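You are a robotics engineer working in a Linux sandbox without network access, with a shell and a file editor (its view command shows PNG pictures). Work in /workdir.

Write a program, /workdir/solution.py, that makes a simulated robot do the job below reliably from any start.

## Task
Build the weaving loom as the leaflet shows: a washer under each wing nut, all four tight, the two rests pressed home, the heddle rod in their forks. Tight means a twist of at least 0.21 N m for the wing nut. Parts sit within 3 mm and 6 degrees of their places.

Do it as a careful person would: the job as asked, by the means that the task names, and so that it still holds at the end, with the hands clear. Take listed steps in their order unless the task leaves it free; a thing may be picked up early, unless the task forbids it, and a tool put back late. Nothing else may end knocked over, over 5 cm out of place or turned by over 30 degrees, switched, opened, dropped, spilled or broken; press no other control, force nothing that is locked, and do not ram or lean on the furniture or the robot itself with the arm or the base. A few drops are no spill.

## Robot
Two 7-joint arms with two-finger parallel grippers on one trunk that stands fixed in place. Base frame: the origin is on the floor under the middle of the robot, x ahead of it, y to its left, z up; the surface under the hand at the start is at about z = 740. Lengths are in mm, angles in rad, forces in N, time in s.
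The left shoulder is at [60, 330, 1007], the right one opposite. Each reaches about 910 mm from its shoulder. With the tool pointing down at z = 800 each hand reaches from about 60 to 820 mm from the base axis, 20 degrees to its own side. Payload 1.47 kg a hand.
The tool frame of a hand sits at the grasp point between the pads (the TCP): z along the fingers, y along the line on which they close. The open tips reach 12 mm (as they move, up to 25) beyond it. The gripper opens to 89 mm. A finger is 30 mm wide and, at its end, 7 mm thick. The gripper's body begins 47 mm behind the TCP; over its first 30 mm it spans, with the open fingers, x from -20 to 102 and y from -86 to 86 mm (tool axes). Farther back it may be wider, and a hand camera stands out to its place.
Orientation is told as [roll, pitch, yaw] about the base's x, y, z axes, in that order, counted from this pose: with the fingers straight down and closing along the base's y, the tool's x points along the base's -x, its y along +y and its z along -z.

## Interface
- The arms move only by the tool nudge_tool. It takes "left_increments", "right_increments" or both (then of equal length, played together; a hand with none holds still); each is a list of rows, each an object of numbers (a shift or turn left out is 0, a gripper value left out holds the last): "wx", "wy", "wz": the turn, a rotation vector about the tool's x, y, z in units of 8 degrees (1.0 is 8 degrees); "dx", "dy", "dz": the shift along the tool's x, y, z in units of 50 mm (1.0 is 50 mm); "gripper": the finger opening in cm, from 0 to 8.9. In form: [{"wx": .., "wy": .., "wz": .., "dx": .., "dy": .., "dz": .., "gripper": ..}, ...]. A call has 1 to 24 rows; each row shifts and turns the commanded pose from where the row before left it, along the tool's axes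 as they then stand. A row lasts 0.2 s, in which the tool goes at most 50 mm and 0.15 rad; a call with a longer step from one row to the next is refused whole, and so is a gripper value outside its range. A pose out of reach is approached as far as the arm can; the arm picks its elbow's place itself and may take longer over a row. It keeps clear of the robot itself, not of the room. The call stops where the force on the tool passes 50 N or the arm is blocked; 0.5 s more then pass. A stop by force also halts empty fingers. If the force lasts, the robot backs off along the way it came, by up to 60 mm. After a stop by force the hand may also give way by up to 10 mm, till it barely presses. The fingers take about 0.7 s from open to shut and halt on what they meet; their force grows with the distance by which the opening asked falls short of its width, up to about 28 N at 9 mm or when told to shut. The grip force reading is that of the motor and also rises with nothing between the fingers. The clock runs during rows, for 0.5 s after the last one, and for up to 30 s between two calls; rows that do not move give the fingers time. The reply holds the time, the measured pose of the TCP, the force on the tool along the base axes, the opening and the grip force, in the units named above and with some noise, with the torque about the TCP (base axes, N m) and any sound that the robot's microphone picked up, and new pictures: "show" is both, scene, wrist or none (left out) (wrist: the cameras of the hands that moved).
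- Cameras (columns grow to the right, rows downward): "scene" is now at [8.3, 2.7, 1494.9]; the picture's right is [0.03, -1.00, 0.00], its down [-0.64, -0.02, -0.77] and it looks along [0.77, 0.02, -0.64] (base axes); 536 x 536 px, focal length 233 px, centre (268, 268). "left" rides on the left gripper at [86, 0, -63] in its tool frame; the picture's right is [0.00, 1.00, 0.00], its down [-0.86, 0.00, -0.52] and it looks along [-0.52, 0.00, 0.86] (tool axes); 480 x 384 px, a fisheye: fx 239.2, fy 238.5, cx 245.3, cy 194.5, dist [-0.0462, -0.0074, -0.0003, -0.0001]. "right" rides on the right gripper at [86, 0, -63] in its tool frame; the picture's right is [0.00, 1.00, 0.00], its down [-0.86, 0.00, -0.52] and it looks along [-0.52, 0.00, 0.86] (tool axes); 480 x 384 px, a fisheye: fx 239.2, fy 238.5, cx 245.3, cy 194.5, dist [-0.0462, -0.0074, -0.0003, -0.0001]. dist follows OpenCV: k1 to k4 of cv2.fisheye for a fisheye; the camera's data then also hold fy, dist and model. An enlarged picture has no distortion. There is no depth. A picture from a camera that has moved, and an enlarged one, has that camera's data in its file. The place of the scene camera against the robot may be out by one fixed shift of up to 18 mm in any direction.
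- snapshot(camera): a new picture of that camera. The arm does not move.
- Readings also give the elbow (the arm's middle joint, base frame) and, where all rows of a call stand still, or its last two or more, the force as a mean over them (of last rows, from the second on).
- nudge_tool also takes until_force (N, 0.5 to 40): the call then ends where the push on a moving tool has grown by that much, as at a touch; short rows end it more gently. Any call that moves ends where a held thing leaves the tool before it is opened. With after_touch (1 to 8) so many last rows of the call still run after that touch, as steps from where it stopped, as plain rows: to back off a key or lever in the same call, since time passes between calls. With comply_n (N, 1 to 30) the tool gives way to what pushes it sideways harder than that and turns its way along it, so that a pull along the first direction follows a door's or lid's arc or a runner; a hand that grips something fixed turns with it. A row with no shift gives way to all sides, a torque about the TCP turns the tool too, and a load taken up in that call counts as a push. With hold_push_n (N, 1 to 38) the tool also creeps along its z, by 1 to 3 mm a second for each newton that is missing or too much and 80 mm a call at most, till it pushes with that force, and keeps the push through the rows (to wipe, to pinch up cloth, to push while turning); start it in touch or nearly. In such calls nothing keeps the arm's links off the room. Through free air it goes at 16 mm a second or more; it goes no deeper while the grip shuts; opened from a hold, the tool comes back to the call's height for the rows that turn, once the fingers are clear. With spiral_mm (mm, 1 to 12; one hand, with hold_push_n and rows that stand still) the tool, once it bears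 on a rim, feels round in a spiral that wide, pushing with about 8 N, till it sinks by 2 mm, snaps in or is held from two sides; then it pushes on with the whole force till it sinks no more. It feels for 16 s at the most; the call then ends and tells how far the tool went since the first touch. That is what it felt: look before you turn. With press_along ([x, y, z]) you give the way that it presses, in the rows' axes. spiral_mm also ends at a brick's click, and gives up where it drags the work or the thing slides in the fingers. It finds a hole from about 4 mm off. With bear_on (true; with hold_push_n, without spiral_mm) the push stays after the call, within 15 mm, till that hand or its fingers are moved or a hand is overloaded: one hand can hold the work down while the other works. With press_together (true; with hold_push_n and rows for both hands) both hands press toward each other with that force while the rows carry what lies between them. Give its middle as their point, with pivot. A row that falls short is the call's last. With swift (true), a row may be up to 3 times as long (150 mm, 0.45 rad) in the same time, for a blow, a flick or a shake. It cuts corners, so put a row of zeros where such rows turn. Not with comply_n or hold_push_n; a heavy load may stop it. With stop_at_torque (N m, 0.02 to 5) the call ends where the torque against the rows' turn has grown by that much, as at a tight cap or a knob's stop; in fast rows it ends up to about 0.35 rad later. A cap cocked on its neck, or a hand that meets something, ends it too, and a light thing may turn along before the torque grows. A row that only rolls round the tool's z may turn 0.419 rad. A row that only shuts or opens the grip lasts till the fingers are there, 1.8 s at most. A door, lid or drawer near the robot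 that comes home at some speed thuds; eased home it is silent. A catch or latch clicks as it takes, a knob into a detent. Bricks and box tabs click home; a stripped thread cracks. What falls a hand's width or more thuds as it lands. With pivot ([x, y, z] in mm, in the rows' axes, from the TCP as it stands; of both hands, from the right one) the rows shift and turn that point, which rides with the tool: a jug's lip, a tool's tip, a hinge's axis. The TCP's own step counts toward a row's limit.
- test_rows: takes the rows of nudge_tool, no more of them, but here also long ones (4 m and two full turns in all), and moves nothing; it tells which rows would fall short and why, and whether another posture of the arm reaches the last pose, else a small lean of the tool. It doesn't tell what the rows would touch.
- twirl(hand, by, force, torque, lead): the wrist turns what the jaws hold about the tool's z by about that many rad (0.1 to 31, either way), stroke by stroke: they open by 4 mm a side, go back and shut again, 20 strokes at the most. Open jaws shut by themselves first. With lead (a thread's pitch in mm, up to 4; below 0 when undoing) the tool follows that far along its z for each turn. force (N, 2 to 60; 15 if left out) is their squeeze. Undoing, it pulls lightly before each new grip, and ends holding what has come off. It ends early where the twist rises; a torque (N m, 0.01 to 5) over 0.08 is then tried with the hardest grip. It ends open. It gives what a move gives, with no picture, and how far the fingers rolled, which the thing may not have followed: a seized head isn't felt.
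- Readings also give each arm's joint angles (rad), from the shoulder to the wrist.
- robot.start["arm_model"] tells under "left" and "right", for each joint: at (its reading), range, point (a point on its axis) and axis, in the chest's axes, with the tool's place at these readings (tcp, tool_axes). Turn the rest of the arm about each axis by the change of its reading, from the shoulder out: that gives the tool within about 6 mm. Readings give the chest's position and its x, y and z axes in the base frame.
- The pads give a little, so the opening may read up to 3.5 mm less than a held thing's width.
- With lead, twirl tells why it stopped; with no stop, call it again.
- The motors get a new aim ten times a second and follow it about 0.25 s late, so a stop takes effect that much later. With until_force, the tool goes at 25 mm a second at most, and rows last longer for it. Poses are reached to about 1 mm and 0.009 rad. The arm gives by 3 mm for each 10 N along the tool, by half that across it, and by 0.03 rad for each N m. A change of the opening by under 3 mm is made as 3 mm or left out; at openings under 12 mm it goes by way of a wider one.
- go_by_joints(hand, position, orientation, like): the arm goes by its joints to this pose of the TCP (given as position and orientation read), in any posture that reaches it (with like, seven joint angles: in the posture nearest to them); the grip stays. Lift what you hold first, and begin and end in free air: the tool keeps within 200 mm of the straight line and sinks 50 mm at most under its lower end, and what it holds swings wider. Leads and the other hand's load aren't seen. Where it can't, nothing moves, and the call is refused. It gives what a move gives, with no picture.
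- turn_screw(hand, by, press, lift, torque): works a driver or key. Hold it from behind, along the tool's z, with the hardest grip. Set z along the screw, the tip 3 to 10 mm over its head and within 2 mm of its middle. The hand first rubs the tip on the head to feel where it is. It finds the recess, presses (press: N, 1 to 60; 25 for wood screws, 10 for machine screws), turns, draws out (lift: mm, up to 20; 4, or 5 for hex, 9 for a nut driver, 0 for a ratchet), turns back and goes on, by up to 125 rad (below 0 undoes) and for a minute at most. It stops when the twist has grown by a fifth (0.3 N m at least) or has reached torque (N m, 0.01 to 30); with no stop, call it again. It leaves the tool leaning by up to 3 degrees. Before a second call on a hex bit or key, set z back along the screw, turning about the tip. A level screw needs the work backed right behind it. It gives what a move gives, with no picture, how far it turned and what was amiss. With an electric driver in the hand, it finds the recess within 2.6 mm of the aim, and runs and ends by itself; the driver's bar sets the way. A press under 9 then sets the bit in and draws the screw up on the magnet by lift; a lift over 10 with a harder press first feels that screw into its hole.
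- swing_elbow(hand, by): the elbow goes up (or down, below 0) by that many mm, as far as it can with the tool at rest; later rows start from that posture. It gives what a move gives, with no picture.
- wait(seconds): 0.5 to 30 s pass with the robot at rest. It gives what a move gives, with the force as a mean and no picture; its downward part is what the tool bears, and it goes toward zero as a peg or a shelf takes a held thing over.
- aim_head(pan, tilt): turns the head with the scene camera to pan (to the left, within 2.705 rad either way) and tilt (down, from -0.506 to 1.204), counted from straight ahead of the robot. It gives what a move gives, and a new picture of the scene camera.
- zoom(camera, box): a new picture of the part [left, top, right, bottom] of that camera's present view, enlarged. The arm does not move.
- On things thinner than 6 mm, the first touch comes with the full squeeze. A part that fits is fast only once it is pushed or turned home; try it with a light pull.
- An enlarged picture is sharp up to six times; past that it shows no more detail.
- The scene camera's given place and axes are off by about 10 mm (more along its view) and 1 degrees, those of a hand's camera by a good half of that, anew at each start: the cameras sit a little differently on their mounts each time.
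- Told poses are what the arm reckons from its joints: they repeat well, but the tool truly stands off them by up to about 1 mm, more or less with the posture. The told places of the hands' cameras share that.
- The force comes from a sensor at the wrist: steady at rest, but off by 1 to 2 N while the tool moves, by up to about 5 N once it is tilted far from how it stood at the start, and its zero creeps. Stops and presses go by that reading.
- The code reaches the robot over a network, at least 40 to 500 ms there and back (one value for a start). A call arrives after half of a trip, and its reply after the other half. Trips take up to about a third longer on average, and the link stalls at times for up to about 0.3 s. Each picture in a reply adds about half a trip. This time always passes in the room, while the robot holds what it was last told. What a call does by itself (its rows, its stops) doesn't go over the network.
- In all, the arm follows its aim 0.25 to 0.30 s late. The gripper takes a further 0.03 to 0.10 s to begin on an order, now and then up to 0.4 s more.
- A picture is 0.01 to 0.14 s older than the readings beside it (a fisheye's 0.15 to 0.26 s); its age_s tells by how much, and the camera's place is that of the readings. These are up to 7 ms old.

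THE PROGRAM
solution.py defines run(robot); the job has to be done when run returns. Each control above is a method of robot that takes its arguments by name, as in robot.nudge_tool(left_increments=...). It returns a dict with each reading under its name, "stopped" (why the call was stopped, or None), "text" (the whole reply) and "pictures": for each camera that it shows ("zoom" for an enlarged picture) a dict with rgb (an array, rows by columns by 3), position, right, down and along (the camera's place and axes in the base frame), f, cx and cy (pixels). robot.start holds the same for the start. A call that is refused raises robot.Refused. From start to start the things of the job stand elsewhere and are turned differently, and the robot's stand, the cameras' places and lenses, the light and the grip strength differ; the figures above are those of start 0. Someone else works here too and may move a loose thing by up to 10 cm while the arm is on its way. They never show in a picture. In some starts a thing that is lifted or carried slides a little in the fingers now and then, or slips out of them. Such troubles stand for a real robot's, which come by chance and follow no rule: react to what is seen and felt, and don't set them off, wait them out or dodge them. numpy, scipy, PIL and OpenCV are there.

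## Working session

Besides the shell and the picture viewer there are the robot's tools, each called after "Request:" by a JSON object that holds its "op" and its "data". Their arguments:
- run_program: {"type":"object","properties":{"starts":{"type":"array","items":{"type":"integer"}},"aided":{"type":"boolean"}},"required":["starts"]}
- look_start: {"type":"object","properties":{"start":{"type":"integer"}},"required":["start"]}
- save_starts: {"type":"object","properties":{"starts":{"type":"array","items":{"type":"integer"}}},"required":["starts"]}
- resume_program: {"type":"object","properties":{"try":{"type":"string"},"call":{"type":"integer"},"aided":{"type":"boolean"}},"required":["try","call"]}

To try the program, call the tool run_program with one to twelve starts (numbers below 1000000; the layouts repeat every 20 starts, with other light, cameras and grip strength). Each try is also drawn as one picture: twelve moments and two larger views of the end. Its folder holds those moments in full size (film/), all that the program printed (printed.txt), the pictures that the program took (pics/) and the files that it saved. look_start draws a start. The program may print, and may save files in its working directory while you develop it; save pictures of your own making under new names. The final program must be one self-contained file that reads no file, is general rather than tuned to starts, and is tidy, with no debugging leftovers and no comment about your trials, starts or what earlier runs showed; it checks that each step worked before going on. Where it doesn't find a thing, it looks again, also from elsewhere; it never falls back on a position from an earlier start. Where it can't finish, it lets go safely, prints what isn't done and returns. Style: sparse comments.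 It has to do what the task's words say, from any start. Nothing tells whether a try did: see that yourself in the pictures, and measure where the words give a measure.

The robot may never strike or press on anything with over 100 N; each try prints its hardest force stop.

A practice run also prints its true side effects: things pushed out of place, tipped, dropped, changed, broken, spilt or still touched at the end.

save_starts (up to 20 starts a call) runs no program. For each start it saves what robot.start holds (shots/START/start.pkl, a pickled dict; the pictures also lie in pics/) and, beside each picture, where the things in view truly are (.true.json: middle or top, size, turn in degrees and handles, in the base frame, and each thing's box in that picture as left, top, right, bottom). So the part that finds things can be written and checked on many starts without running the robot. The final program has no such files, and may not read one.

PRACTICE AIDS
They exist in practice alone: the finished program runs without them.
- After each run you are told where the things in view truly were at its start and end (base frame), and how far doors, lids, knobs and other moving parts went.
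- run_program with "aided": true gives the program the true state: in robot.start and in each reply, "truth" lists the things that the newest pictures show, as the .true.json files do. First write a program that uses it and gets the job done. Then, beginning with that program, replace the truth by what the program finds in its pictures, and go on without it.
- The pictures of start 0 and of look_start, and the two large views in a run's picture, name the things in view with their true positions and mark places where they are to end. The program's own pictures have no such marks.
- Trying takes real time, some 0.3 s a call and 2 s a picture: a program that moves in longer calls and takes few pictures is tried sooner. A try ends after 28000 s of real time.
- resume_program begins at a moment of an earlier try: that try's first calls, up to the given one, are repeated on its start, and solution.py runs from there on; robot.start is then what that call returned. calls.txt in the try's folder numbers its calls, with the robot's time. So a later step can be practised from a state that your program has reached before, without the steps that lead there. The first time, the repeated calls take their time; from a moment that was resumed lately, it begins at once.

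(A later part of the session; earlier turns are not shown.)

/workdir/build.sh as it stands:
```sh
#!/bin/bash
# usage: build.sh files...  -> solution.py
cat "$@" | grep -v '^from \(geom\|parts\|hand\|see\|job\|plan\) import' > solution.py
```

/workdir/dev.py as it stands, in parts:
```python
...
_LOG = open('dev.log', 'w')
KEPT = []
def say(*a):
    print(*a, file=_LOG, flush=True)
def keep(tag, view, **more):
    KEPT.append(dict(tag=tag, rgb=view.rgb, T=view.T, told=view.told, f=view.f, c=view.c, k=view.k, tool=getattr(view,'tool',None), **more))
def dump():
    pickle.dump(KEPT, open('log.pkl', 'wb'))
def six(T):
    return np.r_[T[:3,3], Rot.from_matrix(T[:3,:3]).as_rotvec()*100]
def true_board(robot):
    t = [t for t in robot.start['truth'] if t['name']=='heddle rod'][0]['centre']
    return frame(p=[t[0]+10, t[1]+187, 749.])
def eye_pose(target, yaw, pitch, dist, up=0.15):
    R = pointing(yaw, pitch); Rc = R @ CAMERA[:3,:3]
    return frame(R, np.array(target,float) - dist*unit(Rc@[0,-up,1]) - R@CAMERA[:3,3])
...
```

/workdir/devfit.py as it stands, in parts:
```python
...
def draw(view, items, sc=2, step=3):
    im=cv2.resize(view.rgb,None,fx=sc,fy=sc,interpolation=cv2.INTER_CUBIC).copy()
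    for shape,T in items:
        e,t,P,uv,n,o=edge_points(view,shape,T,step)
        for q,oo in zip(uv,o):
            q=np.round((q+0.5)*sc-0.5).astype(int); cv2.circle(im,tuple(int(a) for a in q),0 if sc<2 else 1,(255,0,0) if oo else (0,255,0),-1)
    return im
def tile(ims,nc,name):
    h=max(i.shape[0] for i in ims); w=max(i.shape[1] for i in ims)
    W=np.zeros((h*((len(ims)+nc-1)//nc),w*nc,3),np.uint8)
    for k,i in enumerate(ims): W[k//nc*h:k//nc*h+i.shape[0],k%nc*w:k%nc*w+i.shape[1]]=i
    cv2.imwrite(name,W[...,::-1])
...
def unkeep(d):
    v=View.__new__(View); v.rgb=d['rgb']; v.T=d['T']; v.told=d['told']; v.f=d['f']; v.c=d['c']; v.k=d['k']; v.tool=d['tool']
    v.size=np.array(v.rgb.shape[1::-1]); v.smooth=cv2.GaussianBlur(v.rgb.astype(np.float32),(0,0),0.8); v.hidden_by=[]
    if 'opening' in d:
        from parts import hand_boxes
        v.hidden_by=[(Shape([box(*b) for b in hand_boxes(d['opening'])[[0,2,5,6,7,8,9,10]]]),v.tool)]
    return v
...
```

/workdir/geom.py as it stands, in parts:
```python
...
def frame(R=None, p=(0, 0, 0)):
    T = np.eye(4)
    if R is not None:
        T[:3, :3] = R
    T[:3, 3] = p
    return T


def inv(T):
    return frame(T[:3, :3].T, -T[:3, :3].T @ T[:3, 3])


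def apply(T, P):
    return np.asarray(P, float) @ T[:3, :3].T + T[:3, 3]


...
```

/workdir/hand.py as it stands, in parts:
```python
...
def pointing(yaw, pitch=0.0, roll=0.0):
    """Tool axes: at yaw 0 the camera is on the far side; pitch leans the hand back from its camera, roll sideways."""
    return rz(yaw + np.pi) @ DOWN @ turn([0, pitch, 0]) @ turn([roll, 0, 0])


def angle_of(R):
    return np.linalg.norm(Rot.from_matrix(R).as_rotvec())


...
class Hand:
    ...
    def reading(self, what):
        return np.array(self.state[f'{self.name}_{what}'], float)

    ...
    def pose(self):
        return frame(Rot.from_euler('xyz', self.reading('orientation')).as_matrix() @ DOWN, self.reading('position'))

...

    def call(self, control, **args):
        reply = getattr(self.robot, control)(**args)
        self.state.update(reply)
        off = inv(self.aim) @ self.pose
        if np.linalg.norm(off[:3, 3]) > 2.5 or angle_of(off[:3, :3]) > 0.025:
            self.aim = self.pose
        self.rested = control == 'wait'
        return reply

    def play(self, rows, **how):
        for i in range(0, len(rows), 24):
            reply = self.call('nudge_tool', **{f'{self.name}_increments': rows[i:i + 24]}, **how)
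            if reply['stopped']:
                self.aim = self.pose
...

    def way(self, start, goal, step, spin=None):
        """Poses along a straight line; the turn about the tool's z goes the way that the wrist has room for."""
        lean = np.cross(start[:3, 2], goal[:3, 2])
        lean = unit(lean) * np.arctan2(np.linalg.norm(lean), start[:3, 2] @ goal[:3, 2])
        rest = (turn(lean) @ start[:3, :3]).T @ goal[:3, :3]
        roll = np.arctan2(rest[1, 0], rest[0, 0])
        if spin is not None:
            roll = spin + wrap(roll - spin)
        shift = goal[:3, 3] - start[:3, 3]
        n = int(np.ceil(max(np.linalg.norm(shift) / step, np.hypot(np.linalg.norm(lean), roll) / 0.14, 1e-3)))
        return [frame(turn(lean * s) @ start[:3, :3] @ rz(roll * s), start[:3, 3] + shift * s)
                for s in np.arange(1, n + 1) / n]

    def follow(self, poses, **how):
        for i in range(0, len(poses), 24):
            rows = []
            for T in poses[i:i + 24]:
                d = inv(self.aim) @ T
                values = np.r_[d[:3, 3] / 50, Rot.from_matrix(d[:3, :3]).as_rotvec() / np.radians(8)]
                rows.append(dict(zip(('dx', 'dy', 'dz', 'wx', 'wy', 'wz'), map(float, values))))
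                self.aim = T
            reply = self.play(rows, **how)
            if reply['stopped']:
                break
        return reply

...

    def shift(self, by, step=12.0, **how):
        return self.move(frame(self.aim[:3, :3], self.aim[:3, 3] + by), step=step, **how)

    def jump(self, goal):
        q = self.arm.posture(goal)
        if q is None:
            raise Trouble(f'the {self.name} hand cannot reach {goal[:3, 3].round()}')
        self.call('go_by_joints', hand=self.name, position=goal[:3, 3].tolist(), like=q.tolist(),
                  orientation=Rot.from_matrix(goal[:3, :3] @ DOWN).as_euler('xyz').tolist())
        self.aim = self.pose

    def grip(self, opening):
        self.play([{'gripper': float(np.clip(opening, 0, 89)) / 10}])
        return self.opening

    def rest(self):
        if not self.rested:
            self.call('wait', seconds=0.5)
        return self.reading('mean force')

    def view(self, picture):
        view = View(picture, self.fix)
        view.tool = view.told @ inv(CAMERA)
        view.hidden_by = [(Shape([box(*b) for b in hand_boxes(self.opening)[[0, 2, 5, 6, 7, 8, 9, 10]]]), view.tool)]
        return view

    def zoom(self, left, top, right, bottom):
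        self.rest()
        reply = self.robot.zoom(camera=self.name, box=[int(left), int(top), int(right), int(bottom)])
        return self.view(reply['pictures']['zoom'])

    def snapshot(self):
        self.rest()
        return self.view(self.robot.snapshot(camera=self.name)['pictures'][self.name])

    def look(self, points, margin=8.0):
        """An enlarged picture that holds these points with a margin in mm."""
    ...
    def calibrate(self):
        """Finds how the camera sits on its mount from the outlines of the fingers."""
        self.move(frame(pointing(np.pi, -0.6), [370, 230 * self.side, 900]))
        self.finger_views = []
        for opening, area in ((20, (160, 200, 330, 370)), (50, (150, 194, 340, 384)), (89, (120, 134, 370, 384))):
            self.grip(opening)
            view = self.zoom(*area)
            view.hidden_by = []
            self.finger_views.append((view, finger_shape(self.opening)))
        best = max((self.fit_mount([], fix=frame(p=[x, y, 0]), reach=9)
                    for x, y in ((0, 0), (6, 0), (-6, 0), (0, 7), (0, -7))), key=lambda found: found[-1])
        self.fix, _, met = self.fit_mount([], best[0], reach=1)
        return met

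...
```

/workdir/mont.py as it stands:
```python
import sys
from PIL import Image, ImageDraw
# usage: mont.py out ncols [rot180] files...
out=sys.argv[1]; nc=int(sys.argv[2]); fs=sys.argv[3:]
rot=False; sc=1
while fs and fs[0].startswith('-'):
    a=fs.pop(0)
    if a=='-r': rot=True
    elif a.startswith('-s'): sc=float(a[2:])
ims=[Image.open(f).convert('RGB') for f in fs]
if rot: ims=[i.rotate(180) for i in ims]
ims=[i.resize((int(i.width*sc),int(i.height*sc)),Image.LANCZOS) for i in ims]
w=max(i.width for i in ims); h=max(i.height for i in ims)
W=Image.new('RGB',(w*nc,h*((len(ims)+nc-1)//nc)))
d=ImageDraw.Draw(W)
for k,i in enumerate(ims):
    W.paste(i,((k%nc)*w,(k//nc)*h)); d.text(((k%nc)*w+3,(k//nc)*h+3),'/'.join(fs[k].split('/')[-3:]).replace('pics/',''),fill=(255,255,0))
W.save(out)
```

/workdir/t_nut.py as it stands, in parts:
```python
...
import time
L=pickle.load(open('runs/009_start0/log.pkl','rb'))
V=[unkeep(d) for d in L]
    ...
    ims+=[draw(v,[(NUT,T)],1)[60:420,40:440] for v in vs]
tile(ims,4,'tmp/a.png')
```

```bash
cd /workdir; cat runs/010_start0/dev.log | cut -c1-900; cat > showlog.py <<'E'
import sys
from devfit import *
L=pickle.load(open(sys.argv[1]+'/log.pkl','rb'))
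sel=range(len(L)) if len(sys.argv)<3 else eval('list(range(len(L)))['+sys.argv[2]+']') if ':' in sys.argv[2] else eval('['+sys.argv[2]+']')
sz=int(sys.argv[3]) if len(sys.argv)>3 else 320
ims=[]
for i in sel:
    d=L[i]; im=d['rgb'].copy()
    if d.get('items'):
        import parts
        im=draw(unkeep(d),[(getattr(parts,n),T) for n,T in d['items']],1,5)
    im=cv2.resize(im,(sz,int(sz*im.shape[0]/im.shape[1])),interpolation=cv2.INTER_AREA)
    cv2.putText(im,f"{i} {d['tag']}",(4,16),0,0.55,(255,255,0),1,cv2.LINE_AA); ims.append(im)
tile(ims,min(len(ims),max(1,1920//sz)),'tmp/a.png'); print(len(L))
E
python3 showlog.py runs/010_start0 4:
```

```text
[ 0.28 -2.55  4.36 -0.8  -0.28  0.05]
[ 0.25 -1.63  3.33 -0.28 -0.24  0.09] [690.55 119.77 749.     0.     0.    -0.34] 0.9199991722973233
settled t 54.3 pos [ 599.9 -199.6  780.1] aim [ 599.7  -199.9   780.01] w 24.8 gf 0.1 F [ 0.  -0.5 -0.2] M [0.08 0.   0.  ] 
F [ 0.01 -0.42 -0.22]
touch t 59.1 pos [ 600.1 -199.9  773.9] aim [ 600.1 -199.9  773.9] w 24.8 gf 0.0 F [-0.1 -0.5 -0.2] M [ 0.08 -0.02  0.  ] stopped in row 15 (right hand): the force on the tool changed by as much as was asked; the commanded pose now lies on the row's line, as far along as the tool got
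time_s: 59.1
left_position: [399.9, 480.2, 1000.0]
left_orientation: [0.002, 0.0, 3.138]
left_wrist_force: [0.1, 0.2, -0.2]
left_ft_torque: [-0.03, 0.0, 0.0]
left_gripper_width: 88.8
left_grip_force: 0.1
left_joint angles: [-0.033, -0.374, -0.337, 2.293, -0.127, 1.206, -0.305]
left_elbow: [-1.0, 345.0, 1297.9]
right_position: [600.1, -199.9, 773.9]
right_orientation: [0.0, 0.0, -3.142]
right_wrist_force: [-0.1, -0.5, -0.2]
right_ft_torque: [0.08, -0.02, 0.0]
right_gripper_width: 24.8
right_grip_force: 0.0
right_joint angles: [0.281, 0.548, -0.049, 1.883, 0.04, 0.71, 0.209]
right_elbow: [250.0, -277.9, 1230.0]
right joints allow a turn about the tool's z of: [3.491, -3.84]
chest position: [-0.1, -0.1, 1007.0]
chest axes: [[1.0, 0.0, 0.0], [0.0, 1.0, 0.0], [0.0, 0.0, 1.0]]
head pan, tilt: [0.026, 0.698]
stopped in row 15 (right hand): the force on the tool changed by as much as was asked; the commanded pose now lies on the row's line, as far along as the tool got
F [-0.12 -0.53 -0.23] low 748.6089406187127
settled t 68.6 pos [ 600.2 -199.9  783.4] aim [ 599.6  -200.    783.66] w 24.8 gf 0.1 F [ 0.1 -0.7 -1.8] M [ 0.11 -0.13  0.06] 
F [ 0.1  -0.79 -1.74]
touch t 72.2 pos [ 599.9 -199.9  778.2] aim [ 599.9 -199.9  778.2] w 24.8 gf 0.0 F [-0.3 -0.6 -1.3] M [ 0.09 -0.16  0.04] stopped in row 15 (right hand): the force on the tool changed by as much as was asked; the commanded pose now lies on the row's line, as far along as the tool got
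time_s: 72.2
left_position: [399.9, 480.2, 1000.0]
left_orientation: [0.002, 0.0, 3.138]
left_wrist_force: [-0.1, 0.1, -0.2]
left_ft_torque: [-0.01, -0.01, 0.01]
left_gripper_width: 88.8
left_grip_force: 0.0
left_joint angles: [-0.033, -0.374, -0.337, 2.293, -0.127, 1.206, -0.305]
left_elbow: [-1.0, 345.0, 1297.9]
right_position: [599.9, -199.9, 778.2]
right_orientation: [0.0, 0.506, 3.14]
right_wrist_force: [-0.3, -0.6, -1.3]
right_ft_torque: [0.09, -0.16, 0.04]
right_gripper_width: 24.8
right_grip_force: 0.0
right_joint angles: [0.606, 0.471, -0.386, 2.309, -0.267, -0.101, 0.576]
right_elbow: [215.9, -245.8, 1246.1]
right joints allow a turn about the tool's z of: [3.84, -4.538]
chest position: [-0.1, -0.1, 1007.0]
chest axes: [[1.0, 0.0, 0.0], [0.0, 1.0, 0.0], [0.0, 0.0, 1.0]]
head pan, tilt: [0.026, 0.698]
stopped in row 15 (right hand): the force on the tool changed by as much as was asked; the commanded pose now lies on the row's line, as far along as the tool got
F [-0.41 -0.59 -1.35] low 749.7666257574364
washer [ 568.76 -125.    757.26    0.     -0.      0.  ] 0.9140271493212669
at washer t 87.8 pos [ 568.9 -124.8  779.2] aim [ 569.62 -124.5   779.21] w 27.6 gf 0.1 F [-0.1  0.  -0.6] M [ 0.   -0.02  0.  ] 
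closed t 88.9 pos [ 568.9 -124.8  779.2] aim [ 569.62 -124.5   779.21] w 17.9 gf 27.7 F [ 0.1 -0.1 -0.5] M [ 0.01 -0.01  0.01] 
lifted t 90.3 pos [ 569.7 -124.3  819.4] aim [ 569.62 -124.5   819.21] w 17.9 gf 27.9 F [-0.2 -0.6 -0.5] M [ 0.09 -0.03  0.  ] 
in hand [  0.57  -0.57  21.36 313.79  -0.     0.38] [   0.      0.     21.9  -314.16    0.      0.  ] 1.0
flat washer [ 600.03 -199.39  749.28    0.      0.      0.  ] 0.9615384615384616
at flat t 116.7 pos [ 600.1 -199.2  775. ] aim [ 600.03 -199.39  775.18] w 24.8 gf 0.1 F [ 0.1 -0.7 -0.7] M [0.11 0.01 0.01] 
closed t 117.7 pos [ 600.  -199.2  774.9] aim [ 600.03 -199.39  775.18] w 0.0 gf 23.2 F [ 0.  -0.9 -0.2] M [0.13 0.   0.01] 
lifted t 120.2 pos [ 599.6 -199.4  804.8] aim [ 600.03 -199.39  805.18] w 0.0 gf 22.8 F [ 0.  -0.4 -0.8] M [0.05 0.01 0.01] 
flat washer [ 600.01 -199.09  749.33    0.     -0.      0.  ] 0.9760765550239234
at flat t 139.5 pos [ 600.1 -198.8  774. ] aim [ 600.01 -199.09  774.23] w 24.8 gf 0.0 F [-0.1 -0.3 -0.2] M [ 0.03 -0.02  0.01] 
closed t 140.5 pos [ 599.8 -198.6  774.7] aim [ 600.01 -199.09  774.23] w 0.0 gf 22.1 F [ 0.3 -1.   1.3] M [0.1  0.04 0.01] 
lifted t 142.8 pos [ 600.3 -198.7  799.3] aim [ 600.3 -198.7  799.3] w 0.0 gf 22.2 F [ 0.  -0.1 -0.6] M [ 0.   -0.01  0.  ] 
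real 337.6331367492676
nut [ 683.88 -234.28  757.53] tilt 116.54850926349752 low 748.4595855875973 0.8829980822729653
at nut t 171.3 pos [ 693.9 -227.3  775.2] aim [ 692.8  -227.88  774.5 ] w 42.8 gf 0.1 F [1.8 4.7 1.1] M [ 0.05 -0.04  0.08] 
closed t 172.6 pos [ 694.4 -227.1  780.3] aim [ 694.4 -227.1  780.3] w 8.5 gf 28.2 F [0.  4.4 8.2] M [ 0.19  0.11 -0.05] 
lifted t 174.0 pos [ 692.3 -232.   813.2] aim [ 692.3 -232.   813.2] w 8.5 gf 28.3 F [ 0.  -1.1 -0.6] M [0.15 0.01 0.  ] 
in hand [ -11.86   -0.13   15.9   -87.06   85.93 -140.09] [ -10.91   -0.06   16.97  -87.05   85.4  -139.98] 0.17622904404997825
yaw 0.6211908845260483 -2.1860600564589916
nut [433.87 -90.57 749.53] tilt 116.04802161959775 low 740.5786438385344 0.9316666419372747
contact in tool [-12.36   0.    20.89] posture [ 0.54  0.39  0.42  2.66 -2.15  1.21  2.94]
at tilted t 221.8 pos [408.3 -90.2 764.3] aim [408.2  -90.24 764.21] w 41.6 gf 0.1 F [ 0.2 -1.  -2.9] M [ 0.07 -0.39  0.15] 
closed t 224.2 pos [408.5 -90.2 764.4] aim [408.2  -90.24 764.21] w 32.0 gf 28.1 F [ 0.1 -1.  -2.8] M [ 0.07 -0.37  0.16] 
lifted t 225.7 pos [408.7 -90.3 804.3] aim [408.2  -90.24 804.21] w 32.0 gf 28.1 F [-0.1 -1.1 -2.9] M [ 0.08 -0.4   0.16] 
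in hand [  -4.07   -0.44   29.34 -171.21 -173.76   79.04] [  -3.      0.     28.7  -168.89 -170.87   79.04] 0.9658119658119658
tilt 24.398597208111795 fingers 740.6714119080438 nut 740.6
placing t 242.7 pos [ 429.7 -100.9  768.3] aim [ 428.7  -100.3   768.44] w 32.0 gf 27.7 F [ 0.4 -0.2  0.6] M [0.   0.02 0.  ] 
nut [413.87 -99.17 737.36] tilt 26.260464942971325 low 734.1772735354929 0.5140139918165425
real 726.7733278274536 252.7
21
```

View /workdir/tmp/a.png

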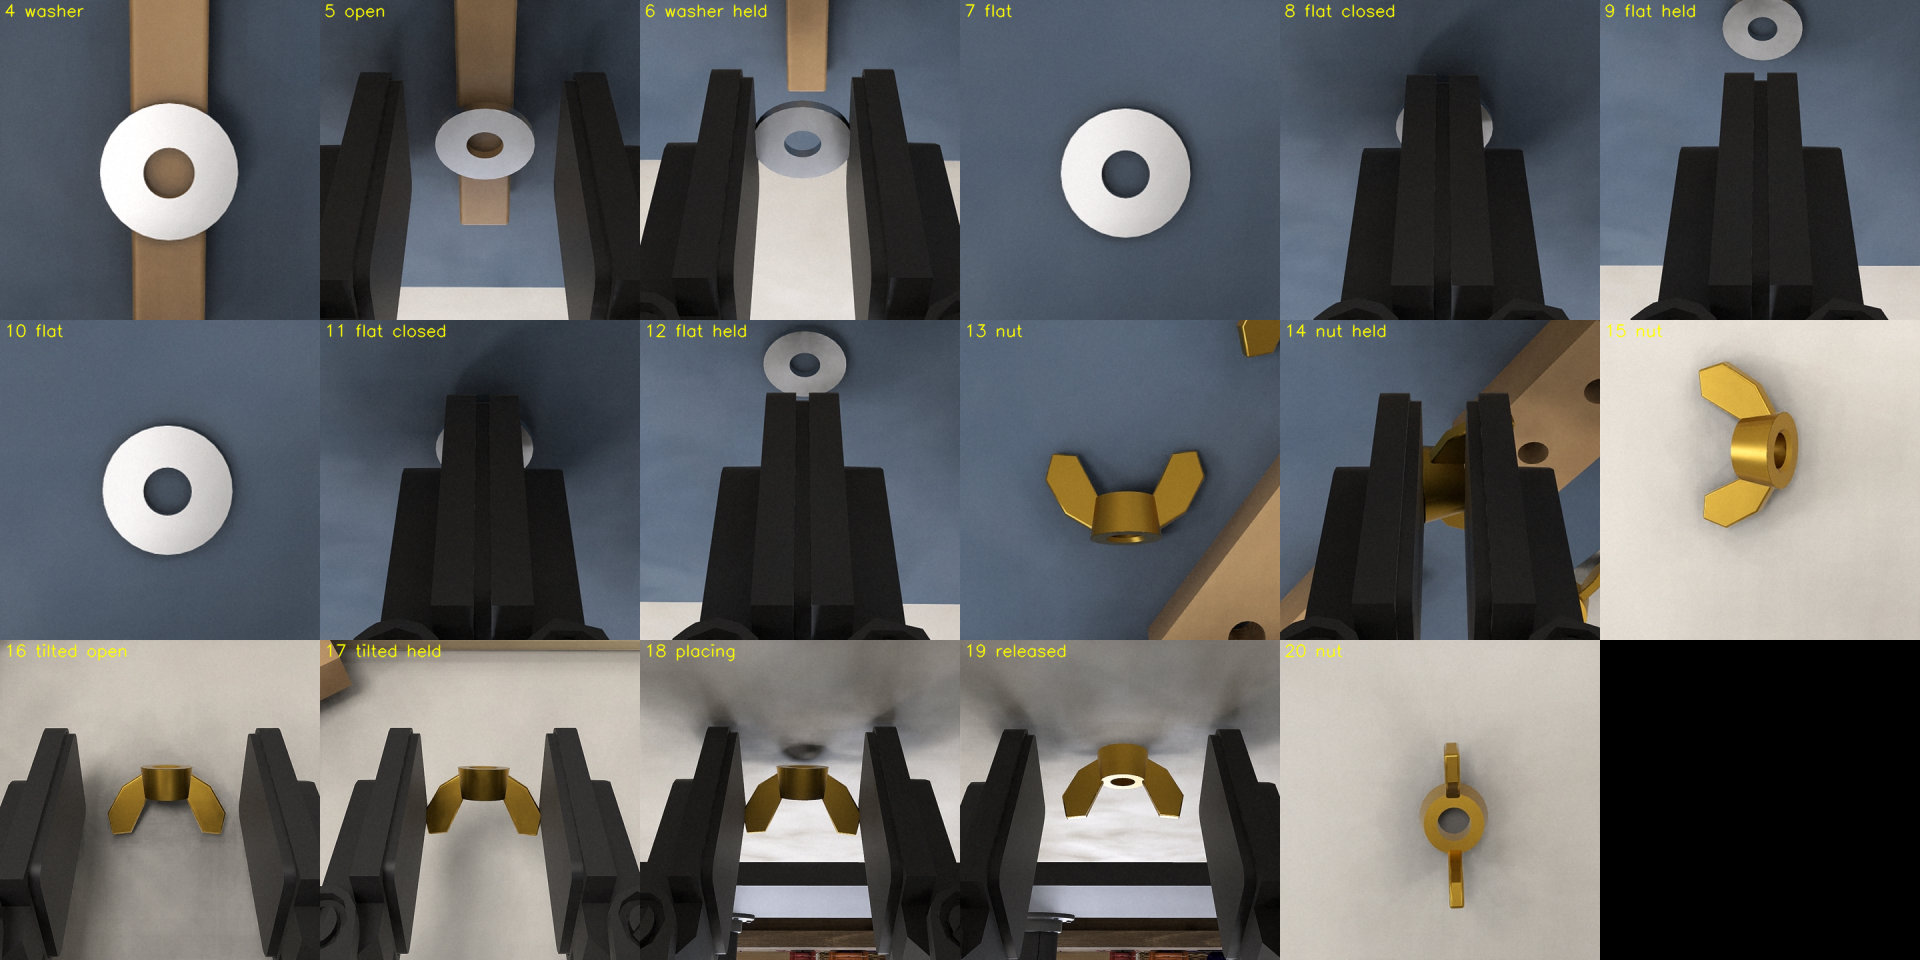

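```bash
cd /workdir
cat > prog.py <<'E'
def run(robot):
    say('begin', time.time()%10000, os.cpu_count())
    st = dict(robot.start); L, R = Hand(robot, st, 'left'), Hand(robot, st, 'right')
    def timed(tag, f):
        t=time.time(); s=st['time_s']; f(); say(tag, 'real %.2f sim %.2f'%(time.time()-t, st['time_s']-s))
    timed('wait.5', lambda: R.call('wait',seconds=0.5))
    timed('wait.5', lambda: R.call('wait',seconds=0.5))
    timed('wait5', lambda: R.call('wait',seconds=5))
    timed('zoom', lambda: R.zoom(100,100,200,200))
    timed('wait.5', lambda: R.call('wait',seconds=0.5))
    timed('snap', lambda: R.snapshot())
    timed('wait.5', lambda: R.call('wait',seconds=0.5))
    timed('jump', lambda: R.jump(frame(pointing(0),[500,-250,900])))
    timed('jump', lambda: R.jump(frame(pointing(0),[600,-200,860])))
    timed('shift', lambda: R.shift([0,0,50],step=50))
    timed('shift', lambda: R.shift([0,0,-50],step=5))
    timed('grip', lambda: R.grip(30))
    timed('grip', lambda: R.grip(40))
    def burn():
        t=time.process_time()
        while time.process_time()-t<3: pass
        R.call('wait',seconds=0.5)
    timed('burn3', burn)
    timed('test', lambda: robot.test_rows(right_increments=[{'dx':0.1}]))
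    say('end', time.time()%10000)
E
./build.sh geom.py parts.py see.py hand.py dev.py prog.py
```

```text
(no output)
```

Request:
{"op": "run_program", "data": {"starts": [0,1,2,3,4,5]}}

```text
start 0: the program ran to its end; ended at 25 s after 15 calls; force stops 0; side effects: none; picture: runs/011_start0/film.png
truly, at the start (base frame, mm): loom rail middle [660.0, 229.0, 773.0], turned 11.0 degrees; warp beam middle [659.0, 385.0, 761.0], turned 0.0 degrees; warp beam middle [706.0, 442.0, 761.0], turned -179.0 degrees; steel washer middle [569.0, -125.0, 758.0], turned -90.0 degrees; steel washer middle [629.0, -125.0, 758.0], turned -90.0 degrees; steel washer middle [689.0, -125.0, 758.0], turned -90.0 degrees; heddle rod middle [679.0, -67.0, 760.0], turned -90.0 degrees; heddle rest middle [765.0, -305.0, 757.0], turned 50.0 degrees; heddle rest middle [793.0, -139.0, 757.0], turned -25.0 degrees; wing nut middle [741.0, -239.0, 755.0], turned -52.0 degrees; wing nut middle [627.0, -329.0, 748.0], turned -5.0 degrees; wing nut middle [691.0, -229.0, 754.0], turned 126.0 degrees; wing nut middle [738.0, -177.0, 754.0], turned -174.0 degrees; loom rail middle [594.0, 55.0, 773.0], turned 33.0 degrees; work board middle [689.0, 120.0, 751.0], turned -90.0 degrees
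truly, at the end (base frame, mm): loom rail middle [660.0, 229.0, 773.0], turned 11.0 degrees; warp beam middle [659.0, 385.0, 761.0], turned 0.0 degrees; warp beam middle [706.0, 442.0, 761.0], turned -179.0 degrees; steel washer middle [569.0, -125.0, 758.0], turned -90.0 degrees; steel washer middle [629.0, -125.0, 758.0], turned -90.0 degrees; steel washer middle [689.0, -125.0, 758.0], turned -90.0 degrees; steel washer middle [749.0, -125.0, 758.0], turned -90.0 degrees; heddle rod middle [679.0, -67.0, 760.0], turned -90.0 degrees; heddle rest middle [765.0, -305.0, 757.0], turned 50.0 degrees; heddle rest middle [793.0, -139.0, 757.0], turned -25.0 degrees; wing nut middle [741.0, -239.0, 755.0], turned -52.0 degrees; wing nut middle [627.0, -329.0, 748.0], turned -5.0 degrees; wing nut middle [691.0, -229.0, 754.0], turned 126.0 degrees; wing nut middle [738.0, -177.0, 754.0], turned -174.0 degrees; loom rail middle [594.0, 55.0, 773.0], turned 33.0 degrees; work board middle [689.0, 120.0, 751.0], turned -90.0 degrees

start 1: the program ran to its end; ended at 26 s after 15 calls; force stops 0; side effects: none; picture: runs/011_start1/film.png
truly, at the start (base frame, mm): loom rail middle [700.0, 263.0, 773.0], turned 101.0 degrees; warp beam middle [609.0, 435.0, 761.0], turned 0.0 degrees; warp beam middle [701.0, 524.0, 761.0], turned -18.0 degrees; steel washer middle [519.0, -75.0, 758.0], turned -90.0 degrees; steel washer middle [579.0, -75.0, 758.0], turned -90.0 degrees; steel washer middle [639.0, -75.0, 758.0], turned -90.0 degrees; heddle rod middle [629.0, -17.0, 760.0], turned -90.0 degrees; heddle rest middle [725.0, -162.0, 757.0], turned 20.0 degrees; heddle rest middle [716.0, -280.0, 755.0], turned -111.0 degrees; wing nut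 middle [493.0, -158.0, 755.0], turned -165.0 degrees; wing nut middle [564.0, -120.0, 754.0], turned -49.0 degrees; wing nut middle [539.0, -165.0, 754.0], turned 164.0 degrees; wing nut middle [592.0, -198.0, 754.0], turned 139.0 degrees; loom rail middle [505.0, 141.0, 773.0], turned 58.0 degrees; work board middle [639.0, 170.0, 751.0], turned -90.0 degrees
truly, at the end (base frame, mm): loom rail middle [700.0, 263.0, 773.0], turned 101.0 degrees; warp beam middle [609.0, 435.0, 761.0], turned 0.0 degrees; warp beam middle [701.0, 524.0, 761.0], turned -18.0 degrees; steel washer middle [519.0, -75.0, 758.0], turned -90.0 degrees; steel washer middle [579.0, -75.0, 758.0], turned -90.0 degrees; steel washer middle [639.0, -75.0, 758.0], turned -90.0 degrees; steel washer middle [699.0, -75.0, 758.0], turned -90.0 degrees; heddle rod middle [629.0, -17.0, 760.0], turned -90.0 degrees; heddle rest middle [725.0, -162.0, 757.0], turned 20.0 degrees; heddle rest middle [716.0, -280.0, 755.0], turned -111.0 degrees; wing nut middle [493.0, -158.0, 755.0], turned -165.0 degrees; wing nut middle [564.0, -120.0, 754.0], turned -49.0 degrees; wing nut middle [539.0, -165.0, 754.0], turned 164.0 degrees; wing nut middle [592.0, -198.0, 754.0], turned 139.0 degrees; loom rail middle [505.0, 141.0, 773.0], turned 58.0 degrees; work board middle [639.0, 170.0, 751.0], turned -90.0 degrees

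start 2: the program ran to its end; ended at 29 s after 15 calls; force stops 0; side effects: none; picture: runs/011_start2/film.png
truly, at the start (base frame, mm): loom rail middle [703.0, 205.0, 773.0], turned -134.0 degrees; warp beam middle [609.0, 435.0, 761.0], turned 0.0 degrees; warp beam middle [539.0, 526.0, 761.0], turned -153.0 degrees; steel washer middle [519.0, -75.0, 758.0], turned -90.0 degrees; steel washer middle [579.0, -75.0, 758.0], turned -90.0 degrees; steel washer middle [639.0, -75.0, 758.0], turned -90.0 degrees; heddle rod middle [629.0, -17.0, 760.0], turned -90.0 degrees; heddle rest middle [569.0, -253.0, 757.0], turned -81.0 degrees; heddle rest middle [719.0, -219.0, 757.0], turned 34.0 degrees; wing nut middle [505.0, -239.0, 755.0], turned -16.0 degrees; wing nut middle [648.0, -246.0, 754.0], turned 71.0 degrees; wing nut middle [734.0, -144.0, 754.0], turned 151.0 degrees; wing nut middle [574.0, -143.0, 754.0], turned 73.0 degrees; loom rail middle [510.0, 265.0, 773.0], turned 105.0 degrees; work board middle [639.0, 170.0, 751.0], turned -90.0 degrees
truly, at the end (base frame, mm): loom rail middle [703.0, 205.0, 773.0], turned -134.0 degrees; warp beam middle [609.0, 435.0, 761.0], turned 0.0 degrees; warp beam middle [539.0, 526.0, 761.0], turned -153.0 degrees; steel washer middle [519.0, -75.0, 758.0], turned -90.0 degrees; steel washer middle [579.0, -75.0, 758.0], turned -90.0 degrees; steel washer middle [639.0, -75.0, 758.0], turned -90.0 degrees; steel washer middle [699.0, -75.0, 758.0], turned -90.0 degrees; heddle rod middle [629.0, -17.0, 760.0], turned -90.0 degrees; heddle rest middle [569.0, -253.0, 757.0], turned -81.0 degrees; heddle rest middle [719.0, -219.0, 757.0], turned 34.0 degrees; wing nut middle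 [505.0, -239.0, 755.0], turned -16.0 degrees; wing nut middle [648.0, -246.0, 754.0], turned 71.0 degrees; wing nut middle [734.0, -144.0, 754.0], turned 151.0 degrees; wing nut middle [574.0, -143.0, 754.0], turned 73.0 degrees; loom rail middle [510.0, 265.0, 773.0], turned 105.0 degrees; work board middle [639.0, 170.0, 751.0], turned -90.0 degrees

start 3: the program ran to its end; ended at 25 s after 15 calls; force stops 0; side effects: none; picture: runs/011_start3/film.png
truly, at the start (base frame, mm): loom rail middle [766.0, 282.0, 773.0], turned -126.0 degrees; warp beam middle [659.0, 435.0, 761.0], turned 0.0 degrees; warp beam middle [702.0, 522.0, 761.0], turned -170.0 degrees; steel washer middle [569.0, -75.0, 758.0], turned -90.0 degrees; heddle rod middle [679.0, -17.0, 760.0], turned -90.0 degrees; heddle rest middle [745.0, -212.0, 757.0], turned -7.0 degrees; heddle rest middle [686.0, -170.0, 757.0], turned -111.0 degrees; wing nut middle [618.0, -292.0, 746.0], turned 16.0 degrees; wing nut middle [727.0, -259.0, 754.0], turned -118.0 degrees; wing nut middle [550.0, -141.0, 754.0], turned 115.0 degrees; wing nut middle [780.0, -121.0, 754.0], turned -138.0 degrees; loom rail middle [570.0, 215.0, 773.0], turned 61.0 degrees
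truly, at the end (base frame, mm): loom rail middle [766.0, 282.0, 773.0], turned -126.0 degrees; warp beam middle [659.0, 435.0, 761.0], turned 0.0 degrees; warp beam middle [702.0, 522.0, 761.0], turned -170.0 degrees; steel washer middle [569.0, -75.0, 758.0], turned -90.0 degrees; steel washer middle [629.0, -75.0, 758.0], turned -90.0 degrees; steel washer middle [689.0, -75.0, 758.0], turned -90.0 degrees; steel washer middle [749.0, -75.0, 758.0], turned -90.0 degrees; heddle rod middle [679.0, -17.0, 760.0], turned -90.0 degrees; heddle rest middle [745.0, -212.0, 757.0], turned -7.0 degrees; heddle rest middle [686.0, -170.0, 757.0], turned -111.0 degrees; wing nut middle [618.0, -292.0, 746.0], turned 16.0 degrees; wing nut middle [727.0, -259.0, 754.0], turned -118.0 degrees; wing nut middle [550.0, -141.0, 754.0], turned 115.0 degrees; wing nut middle [780.0, -121.0, 754.0], turned -138.0 degrees; loom rail middle [570.0, 215.0, 773.0], turned 61.0 degrees; work board middle [689.0, 170.0, 751.0], turned -90.0 degrees

start 4: the program ran to its end; ended at 27 s after 15 calls; force stops 0; side effects: none; picture: runs/011_start4/film.png
truly, at the start (base frame, mm): loom rail middle [691.0, 200.0, 773.0], turned 65.0 degrees; warp beam middle [548.0, 437.0, 761.0], turned 7.0 degrees; warp beam middle [647.0, 590.0, 761.0], turned 11.0 degrees; steel washer middle [519.0, -75.0, 758.0], turned -90.0 degrees; steel washer middle [579.0, -75.0, 758.0], turned -90.0 degrees; steel washer middle [639.0, -75.0, 758.0], turned -90.0 degrees; heddle rod middle [629.0, -17.0, 760.0], turned -90.0 degrees; heddle rest middle [573.0, -138.0, 757.0], turned 159.0 degrees; heddle rest middle [636.0, -283.0, 753.0], turned -170.0 degrees; wing nut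 middle [520.0, -189.0, 755.0], turned -175.0 degrees; wing nut middle [508.0, -262.0, 754.0], turned 131.0 degrees; wing nut middle [691.0, -251.0, 754.0], turned 41.0 degrees; wing nut middle [564.0, -259.0, 755.0], turned 95.0 degrees; loom rail middle [544.0, 170.0, 773.0], turned -90.0 degrees; work board middle [639.0, 170.0, 751.0], turned -90.0 degrees
truly, at the end (base frame, mm): loom rail middle [691.0, 200.0, 773.0], turned 65.0 degrees; warp beam middle [548.0, 437.0, 761.0], turned 7.0 degrees; warp beam middle [647.0, 590.0, 761.0], turned 11.0 degrees; steel washer middle [519.0, -75.0, 758.0], turned -90.0 degrees; steel washer middle [579.0, -75.0, 758.0], turned -90.0 degrees; steel washer middle [639.0, -75.0, 758.0], turned -90.0 degrees; steel washer middle [699.0, -75.0, 758.0], turned -90.0 degrees; heddle rod middle [629.0, -17.0, 760.0], turned -90.0 degrees; heddle rest middle [573.0, -138.0, 757.0], turned 159.0 degrees; heddle rest middle [636.0, -283.0, 753.0], turned -170.0 degrees; wing nut middle [520.0, -189.0, 755.0], turned -175.0 degrees; wing nut middle [508.0, -262.0, 754.0], turned 131.0 degrees; wing nut middle [691.0, -251.0, 754.0], turned 41.0 degrees; wing nut middle [564.0, -259.0, 755.0], turned 95.0 degrees; loom rail middle [544.0, 170.0, 773.0], turned -90.0 degrees; work board middle [639.0, 170.0, 751.0], turned -90.0 degrees

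start 5: the program ran to its end; ended at 27 s after 15 calls; force stops 0; side effects: none; picture: runs/011_start5/film.png
truly, at the start (base frame, mm): loom rail middle [689.0, 315.0, 773.0], turned 0.0 degrees; warp beam middle [659.0, 385.0, 761.0], turned 0.0 degrees; warp beam middle [613.0, 486.0, 761.0], turned -169.0 degrees; steel washer middle [569.0, -125.0, 758.0], turned -90.0 degrees; steel washer middle [629.0, -125.0, 758.0], turned -90.0 degrees; heddle rod middle [679.0, -67.0, 760.0], turned -90.0 degrees; heddle rest middle [715.0, -191.0, 757.0], turned -155.0 degrees; heddle rest middle [778.0, -294.0, 757.0], turned 147.0 degrees; wing nut middle [672.0, -294.0, 755.0], turned 164.0 degrees; wing nut middle [553.0, -215.0, 754.0], turned -102.0 degrees; wing nut middle [626.0, -224.0, 754.0], turned -177.0 degrees; wing nut middle [757.0, -242.0, 754.0], turned 118.0 degrees; loom rail middle [541.0, 101.0, 773.0], turned -169.0 degrees; work board middle [689.0, 120.0, 751.0], turned -90.0 degrees
truly, at the end (base frame, mm): loom rail middle [689.0, 315.0, 773.0], turned 0.0 degrees; warp beam middle [659.0, 385.0, 761.0], turned 0.0 degrees; warp beam middle [613.0, 486.0, 761.0], turned -169.0 degrees; steel washer middle [569.0, -125.0, 758.0], turned -90.0 degrees; steel washer middle [629.0, -125.0, 758.0], turned -90.0 degrees; steel washer middle [689.0, -125.0, 758.0], turned -90.0 degrees; steel washer middle [749.0, -125.0, 758.0], turned -90.0 degrees; heddle rod middle [679.0, -67.0, 760.0], turned -90.0 degrees; heddle rest middle [715.0, -191.0, 757.0], turned -155.0 degrees; heddle rest middle [778.0, -294.0, 757.0], turned 147.0 degrees; wing nut middle [672.0, -294.0, 755.0], turned 164.0 degrees; wing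 nut middle [553.0, -215.0, 754.0], turned -102.0 degrees; wing nut middle [626.0, -224.0, 754.0], turned -177.0 degrees; wing nut middle [757.0, -242.0, 754.0], turned 118.0 degrees; loom rail middle [541.0, 101.0, 773.0], turned -169.0 degrees; work board middle [689.0, 120.0, 751.0], turned -90.0 degrees
```

```bash
cd /workdir; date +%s | awk '{print $1%10000}'; cat runs/011_start0/dev.log; for i in 1 2 3 4 5; do grep -E 'begin|end|wait5|zoom' runs/011_start$i/dev.log | tr '\n' ' '; echo; done; head -30 runs/010_start0/calls.txt | cut -c1-150
```

```text
7533
begin 7426.927383899689 2
wait.5 real 2.39 sim 1.10
wait.5 real 1.92 sim 1.10
wait5 real 9.86 sim 5.60
zoom real 1.94 sim 0.00
wait.5 real 2.14 sim 1.30
snap real 1.18 sim 0.00
wait.5 real 2.59 sim 1.20
jump real 9.18 sim 3.90
jump real 3.20 sim 1.40
shift real 1.72 sim 0.80
shift real 4.85 sim 2.60
grip real 3.09 sim 1.30
grip real 2.06 sim 1.00
burn3 real 10.53 sim 4.10
test real 0.66 sim 0.00
end 7484.258961200714
begin 7458.438837528229 2 wait5 real 10.09 sim 5.50 zoom real 1.44 sim 0.00 end 7515.65044260025 
begin 7427.042448997498 2 wait5 real 10.26 sim 5.60 zoom real 1.88 sim 0.00 end 7488.29171872139 
begin 7458.771337509155 2 wait5 real 9.08 sim 5.60 zoom real 1.44 sim 0.00 end 7510.601899862289 
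begin 7426.393027305603 2 wait5 real 9.98 sim 5.70 zoom real 2.01 sim 0.00 end 7485.727710008621 
begin 7426.966565132141 2 wait5 real 9.93 sim 5.60 zoom real 1.56 sim 0.00 end 7487.842230319977 
1 3.4 s go_by_joints
2 5.1 s nudge_tool
3 6.5 s nudge_tool
4 7.6 s wait
5 7.9 s zoom
6 9.2 s nudge_tool
7 10.2 s wait
8 10.3 s zoom
9 11.6 s nudge_tool
10 12.7 s wait
11 12.8 s zoom
12 16.9 s go_by_joints
13 17.9 s nudge_tool
14 19.0 s wait
15 19.0 s zoom
16 21.5 s go_by_joints
17 22.5 s nudge_tool
18 23.6 s wait
19 23.6 s zoom
20 27.5 s go_by_joints
21 28.5 s nudge_tool
22 29.6 s wait
23 29.7 s zoom
24 35.0 s go_by_joints
25 36.0 s nudge_tool
26 37.1 s wait
27 37.2 s zoom
28 41.6 s go_by_joints
29 43.0 s nudge_tool
30 44.8 s nudge_tool
```

```bash
cd /workdir
ls runs/010_start0/pics | head; python3 mont.py tmp/a.png 3 -s0.6 $(ls runs/010_start0/pics/*zoom*.png | head -3)
```

```text
000_left.json
000_left.png
000_right.json
000_right.png
000_scene.json
000_scene.png
006_zoom.json
006_zoom.png
010_zoom.json
010_zoom.png
```

View /workdir/tmp/a.png

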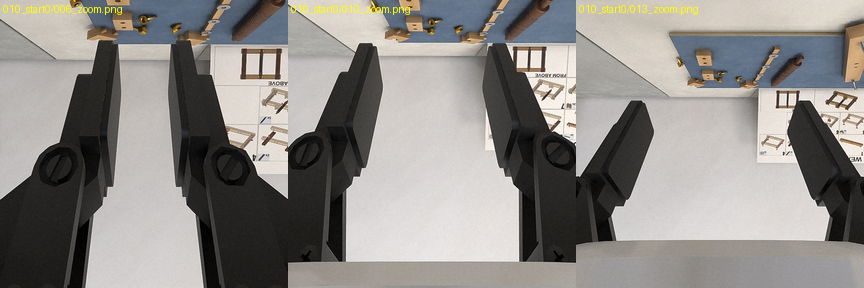

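```bash
cd /workdir && python3 - <<'E'
s=open('hand.py').read()
a=s.index('    def call(self, control'); b=s.index('    def way(self')
s=s[:a]+'''    def call(self, control, **args):
        reply = getattr(self.robot, control)(**args)
        self.state.update(reply)
        off = inv(self.aim) @ self.pose
        if reply['stopped'] or np.linalg.norm(off[:3, 3]) > 2.5 or angle_of(off[:3, :3]) > 0.025:
            self.aim = self.pose
        self.rested = control == 'wait'
        return reply

    def play(self, rows, **how):
        return self.call('nudge_tool', **{f'{self.name}_increments': rows}, **how)

'''+s[b:]
a=s.index('    def follow(self'); b=s.index('    def shift(self')
s=s[:a]+'''    def follow(self, poses, pause=0, opening=None, **how):
        """Plays the poses, then that many still rows; tells whether something stopped the hand."""
        poses = poses + poses[-1:] * pause
        for i in range(0, len(poses), 24):
            rows = []
            for T in poses[i:i + 24]:
                d = inv(self.aim) @ T
                values = np.r_[d[:3, 3] / 50, Rot.from_matrix(d[:3, :3]).as_rotvec() / np.radians(8)].round(6)
                rows.append(dict(zip(('dx', 'dy', 'dz', 'wx', 'wy', 'wz'), map(float, values))))
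                self.aim = T
            if opening is not None and i == 0:
                rows[0]['gripper'] = float(np.clip(opening, 0, 89)) / 10
            if self.play(rows, **how)['stopped']:
                return True
        self.rested = pause > 1
        return False

    def move(self, *goals, step=45.0, spin=None, **how):
        poses = [self.aim]
        for goal in goals:
            poses += self.way(poses[-1], goal, step, spin)
        return self.follow(poses[1:], **how)

    def settle(self, goal, within=0.3, lever=30.0):
        """Works off what the joints leave short of the pose."""
        for _ in range(4):
            off = goal[:3, :3] @ self.pose[:3, :3].T
            miss = goal[:3, 3] - self.pose[:3, 3]
            if max(np.linalg.norm(miss), lever * angle_of(off)) < within:
                break
            self.move(frame(off @ self.aim[:3, :3], self.aim[:3, 3] + miss), pause=1)

'''+s[b:]
s=s.replace("""        self.play([{'gripper': float(np.clip(opening, 0, 89)) / 10}])
""","""        self.play([{'gripper': float(np.clip(opening, 0, 89)) / 10}])
        self.rested = True
""")
s=s.replace("""            self.call('wait', seconds=0.5)
        return self.reading('mean force')""","""            self.follow([self.aim])
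            self.rested = True""")
s=s.replace("self.move(frame(pointing(np.pi, -0.6), [370, 230 * self.side, 900]))","self.jump(frame(pointing(-self.side * np.pi / 2, 0.85), [370, 400 * self.side, 880]))")
s=s.replace("for opening, area in ((20, (160, 200, 330, 370)), (50, (150, 194, 340, 384)), (89, (120, 134, 370, 384))):","for opening, area in ((89, (120, 134, 370, 384)), (50, (150, 194, 340, 384)), (20, (160, 200, 330, 370))):")
open('hand.py','w').write(s)
s=open('dev.py').read()
s=s.replace("""    KEPT.append(dict(tag=tag, rgb=view.rgb, T=view.T, told=view.told, f=view.f, c=view.c, k=view.k, tool=getattr(view,'tool',None), **more))
def dump():
    pickle.dump(KEPT, open('log.pkl', 'wb'))""","""    pickle.dump(dict(tag=tag, rgb=view.rgb, T=view.T, told=view.told, f=view.f, c=view.c, k=view.k, tool=getattr(view,'tool',None), **more), _PKL); _PKL.flush()
START = int(os.getcwd().split('start')[-1].split('_')[0]) if 'start' in os.getcwd() else -1""").replace("KEPT = []","_PKL = open('log.pkl', 'wb')")
open('dev.py','w').write(s)
s=open('devfit.py').read()
s+='''
def load(run):
    out=[]
    with open(run+'/log.pkl','rb') as f:
        while True:
            try: d=pickle.load(f)
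            except (EOFError,pickle.UnpicklingError): return out
            out+= d if isinstance(d,list) else [d]
'''
open('devfit.py','w').write(s)
s=open('showlog.py').read().replace("L=pickle.load(open(sys.argv[1]+'/log.pkl','rb'))","L=load(sys.argv[1])")
open('showlog.py','w').write(s)
E
cat > prog.py <<'E'
def run(robot):
    try: main(robot)
    except Exception: say(traceback.format_exc())
def main(robot):
    say(os.getcwd())
    st = dict(robot.start); L, R = Hand(robot, st, 'left'), Hand(robot, st, 'right')
    for h in (L,R):
        met=h.calibrate(); say(h.name,met,six(h.fix),st['time_s'])
        for v,s in h.finger_views: keep('finger '+h.name,v,w=s.V[:,1].max())
    B=true_board(robot)
    for h in (L,R):
        s=h.side
        h.jump(frame(pointing(0,0.2),[540,70+s*250,1070])); h.grip(89)
        keep('snap '+h.name,h.snapshot(),opening=h.opening)
        for x in (-290,-70,110):
            for y in (110,330,520):
                keep('tile '+h.name,h.look(apply(B,[x,s*y,0]),125),opening=h.opening)
        P=apply(B,[-70,s*350,0])
        h.jump(eye_pose(P,s*2.2,0.0,260,0.25))
        for x,y in ((-110,s*340),(90,s*340)): keep('side '+h.name,h.look(apply(B,[x,y,0]),130),opening=h.opening)
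        h.jump(frame(pointing(0),[400,s*480,1000]))
    say(st['time_s'])
E
./build.sh geom.py parts.py see.py hand.py dev.py prog.py; df -h /workdir | tail -1
```

```text
/dev/vda        252G  1.8G   80G   3% /
```

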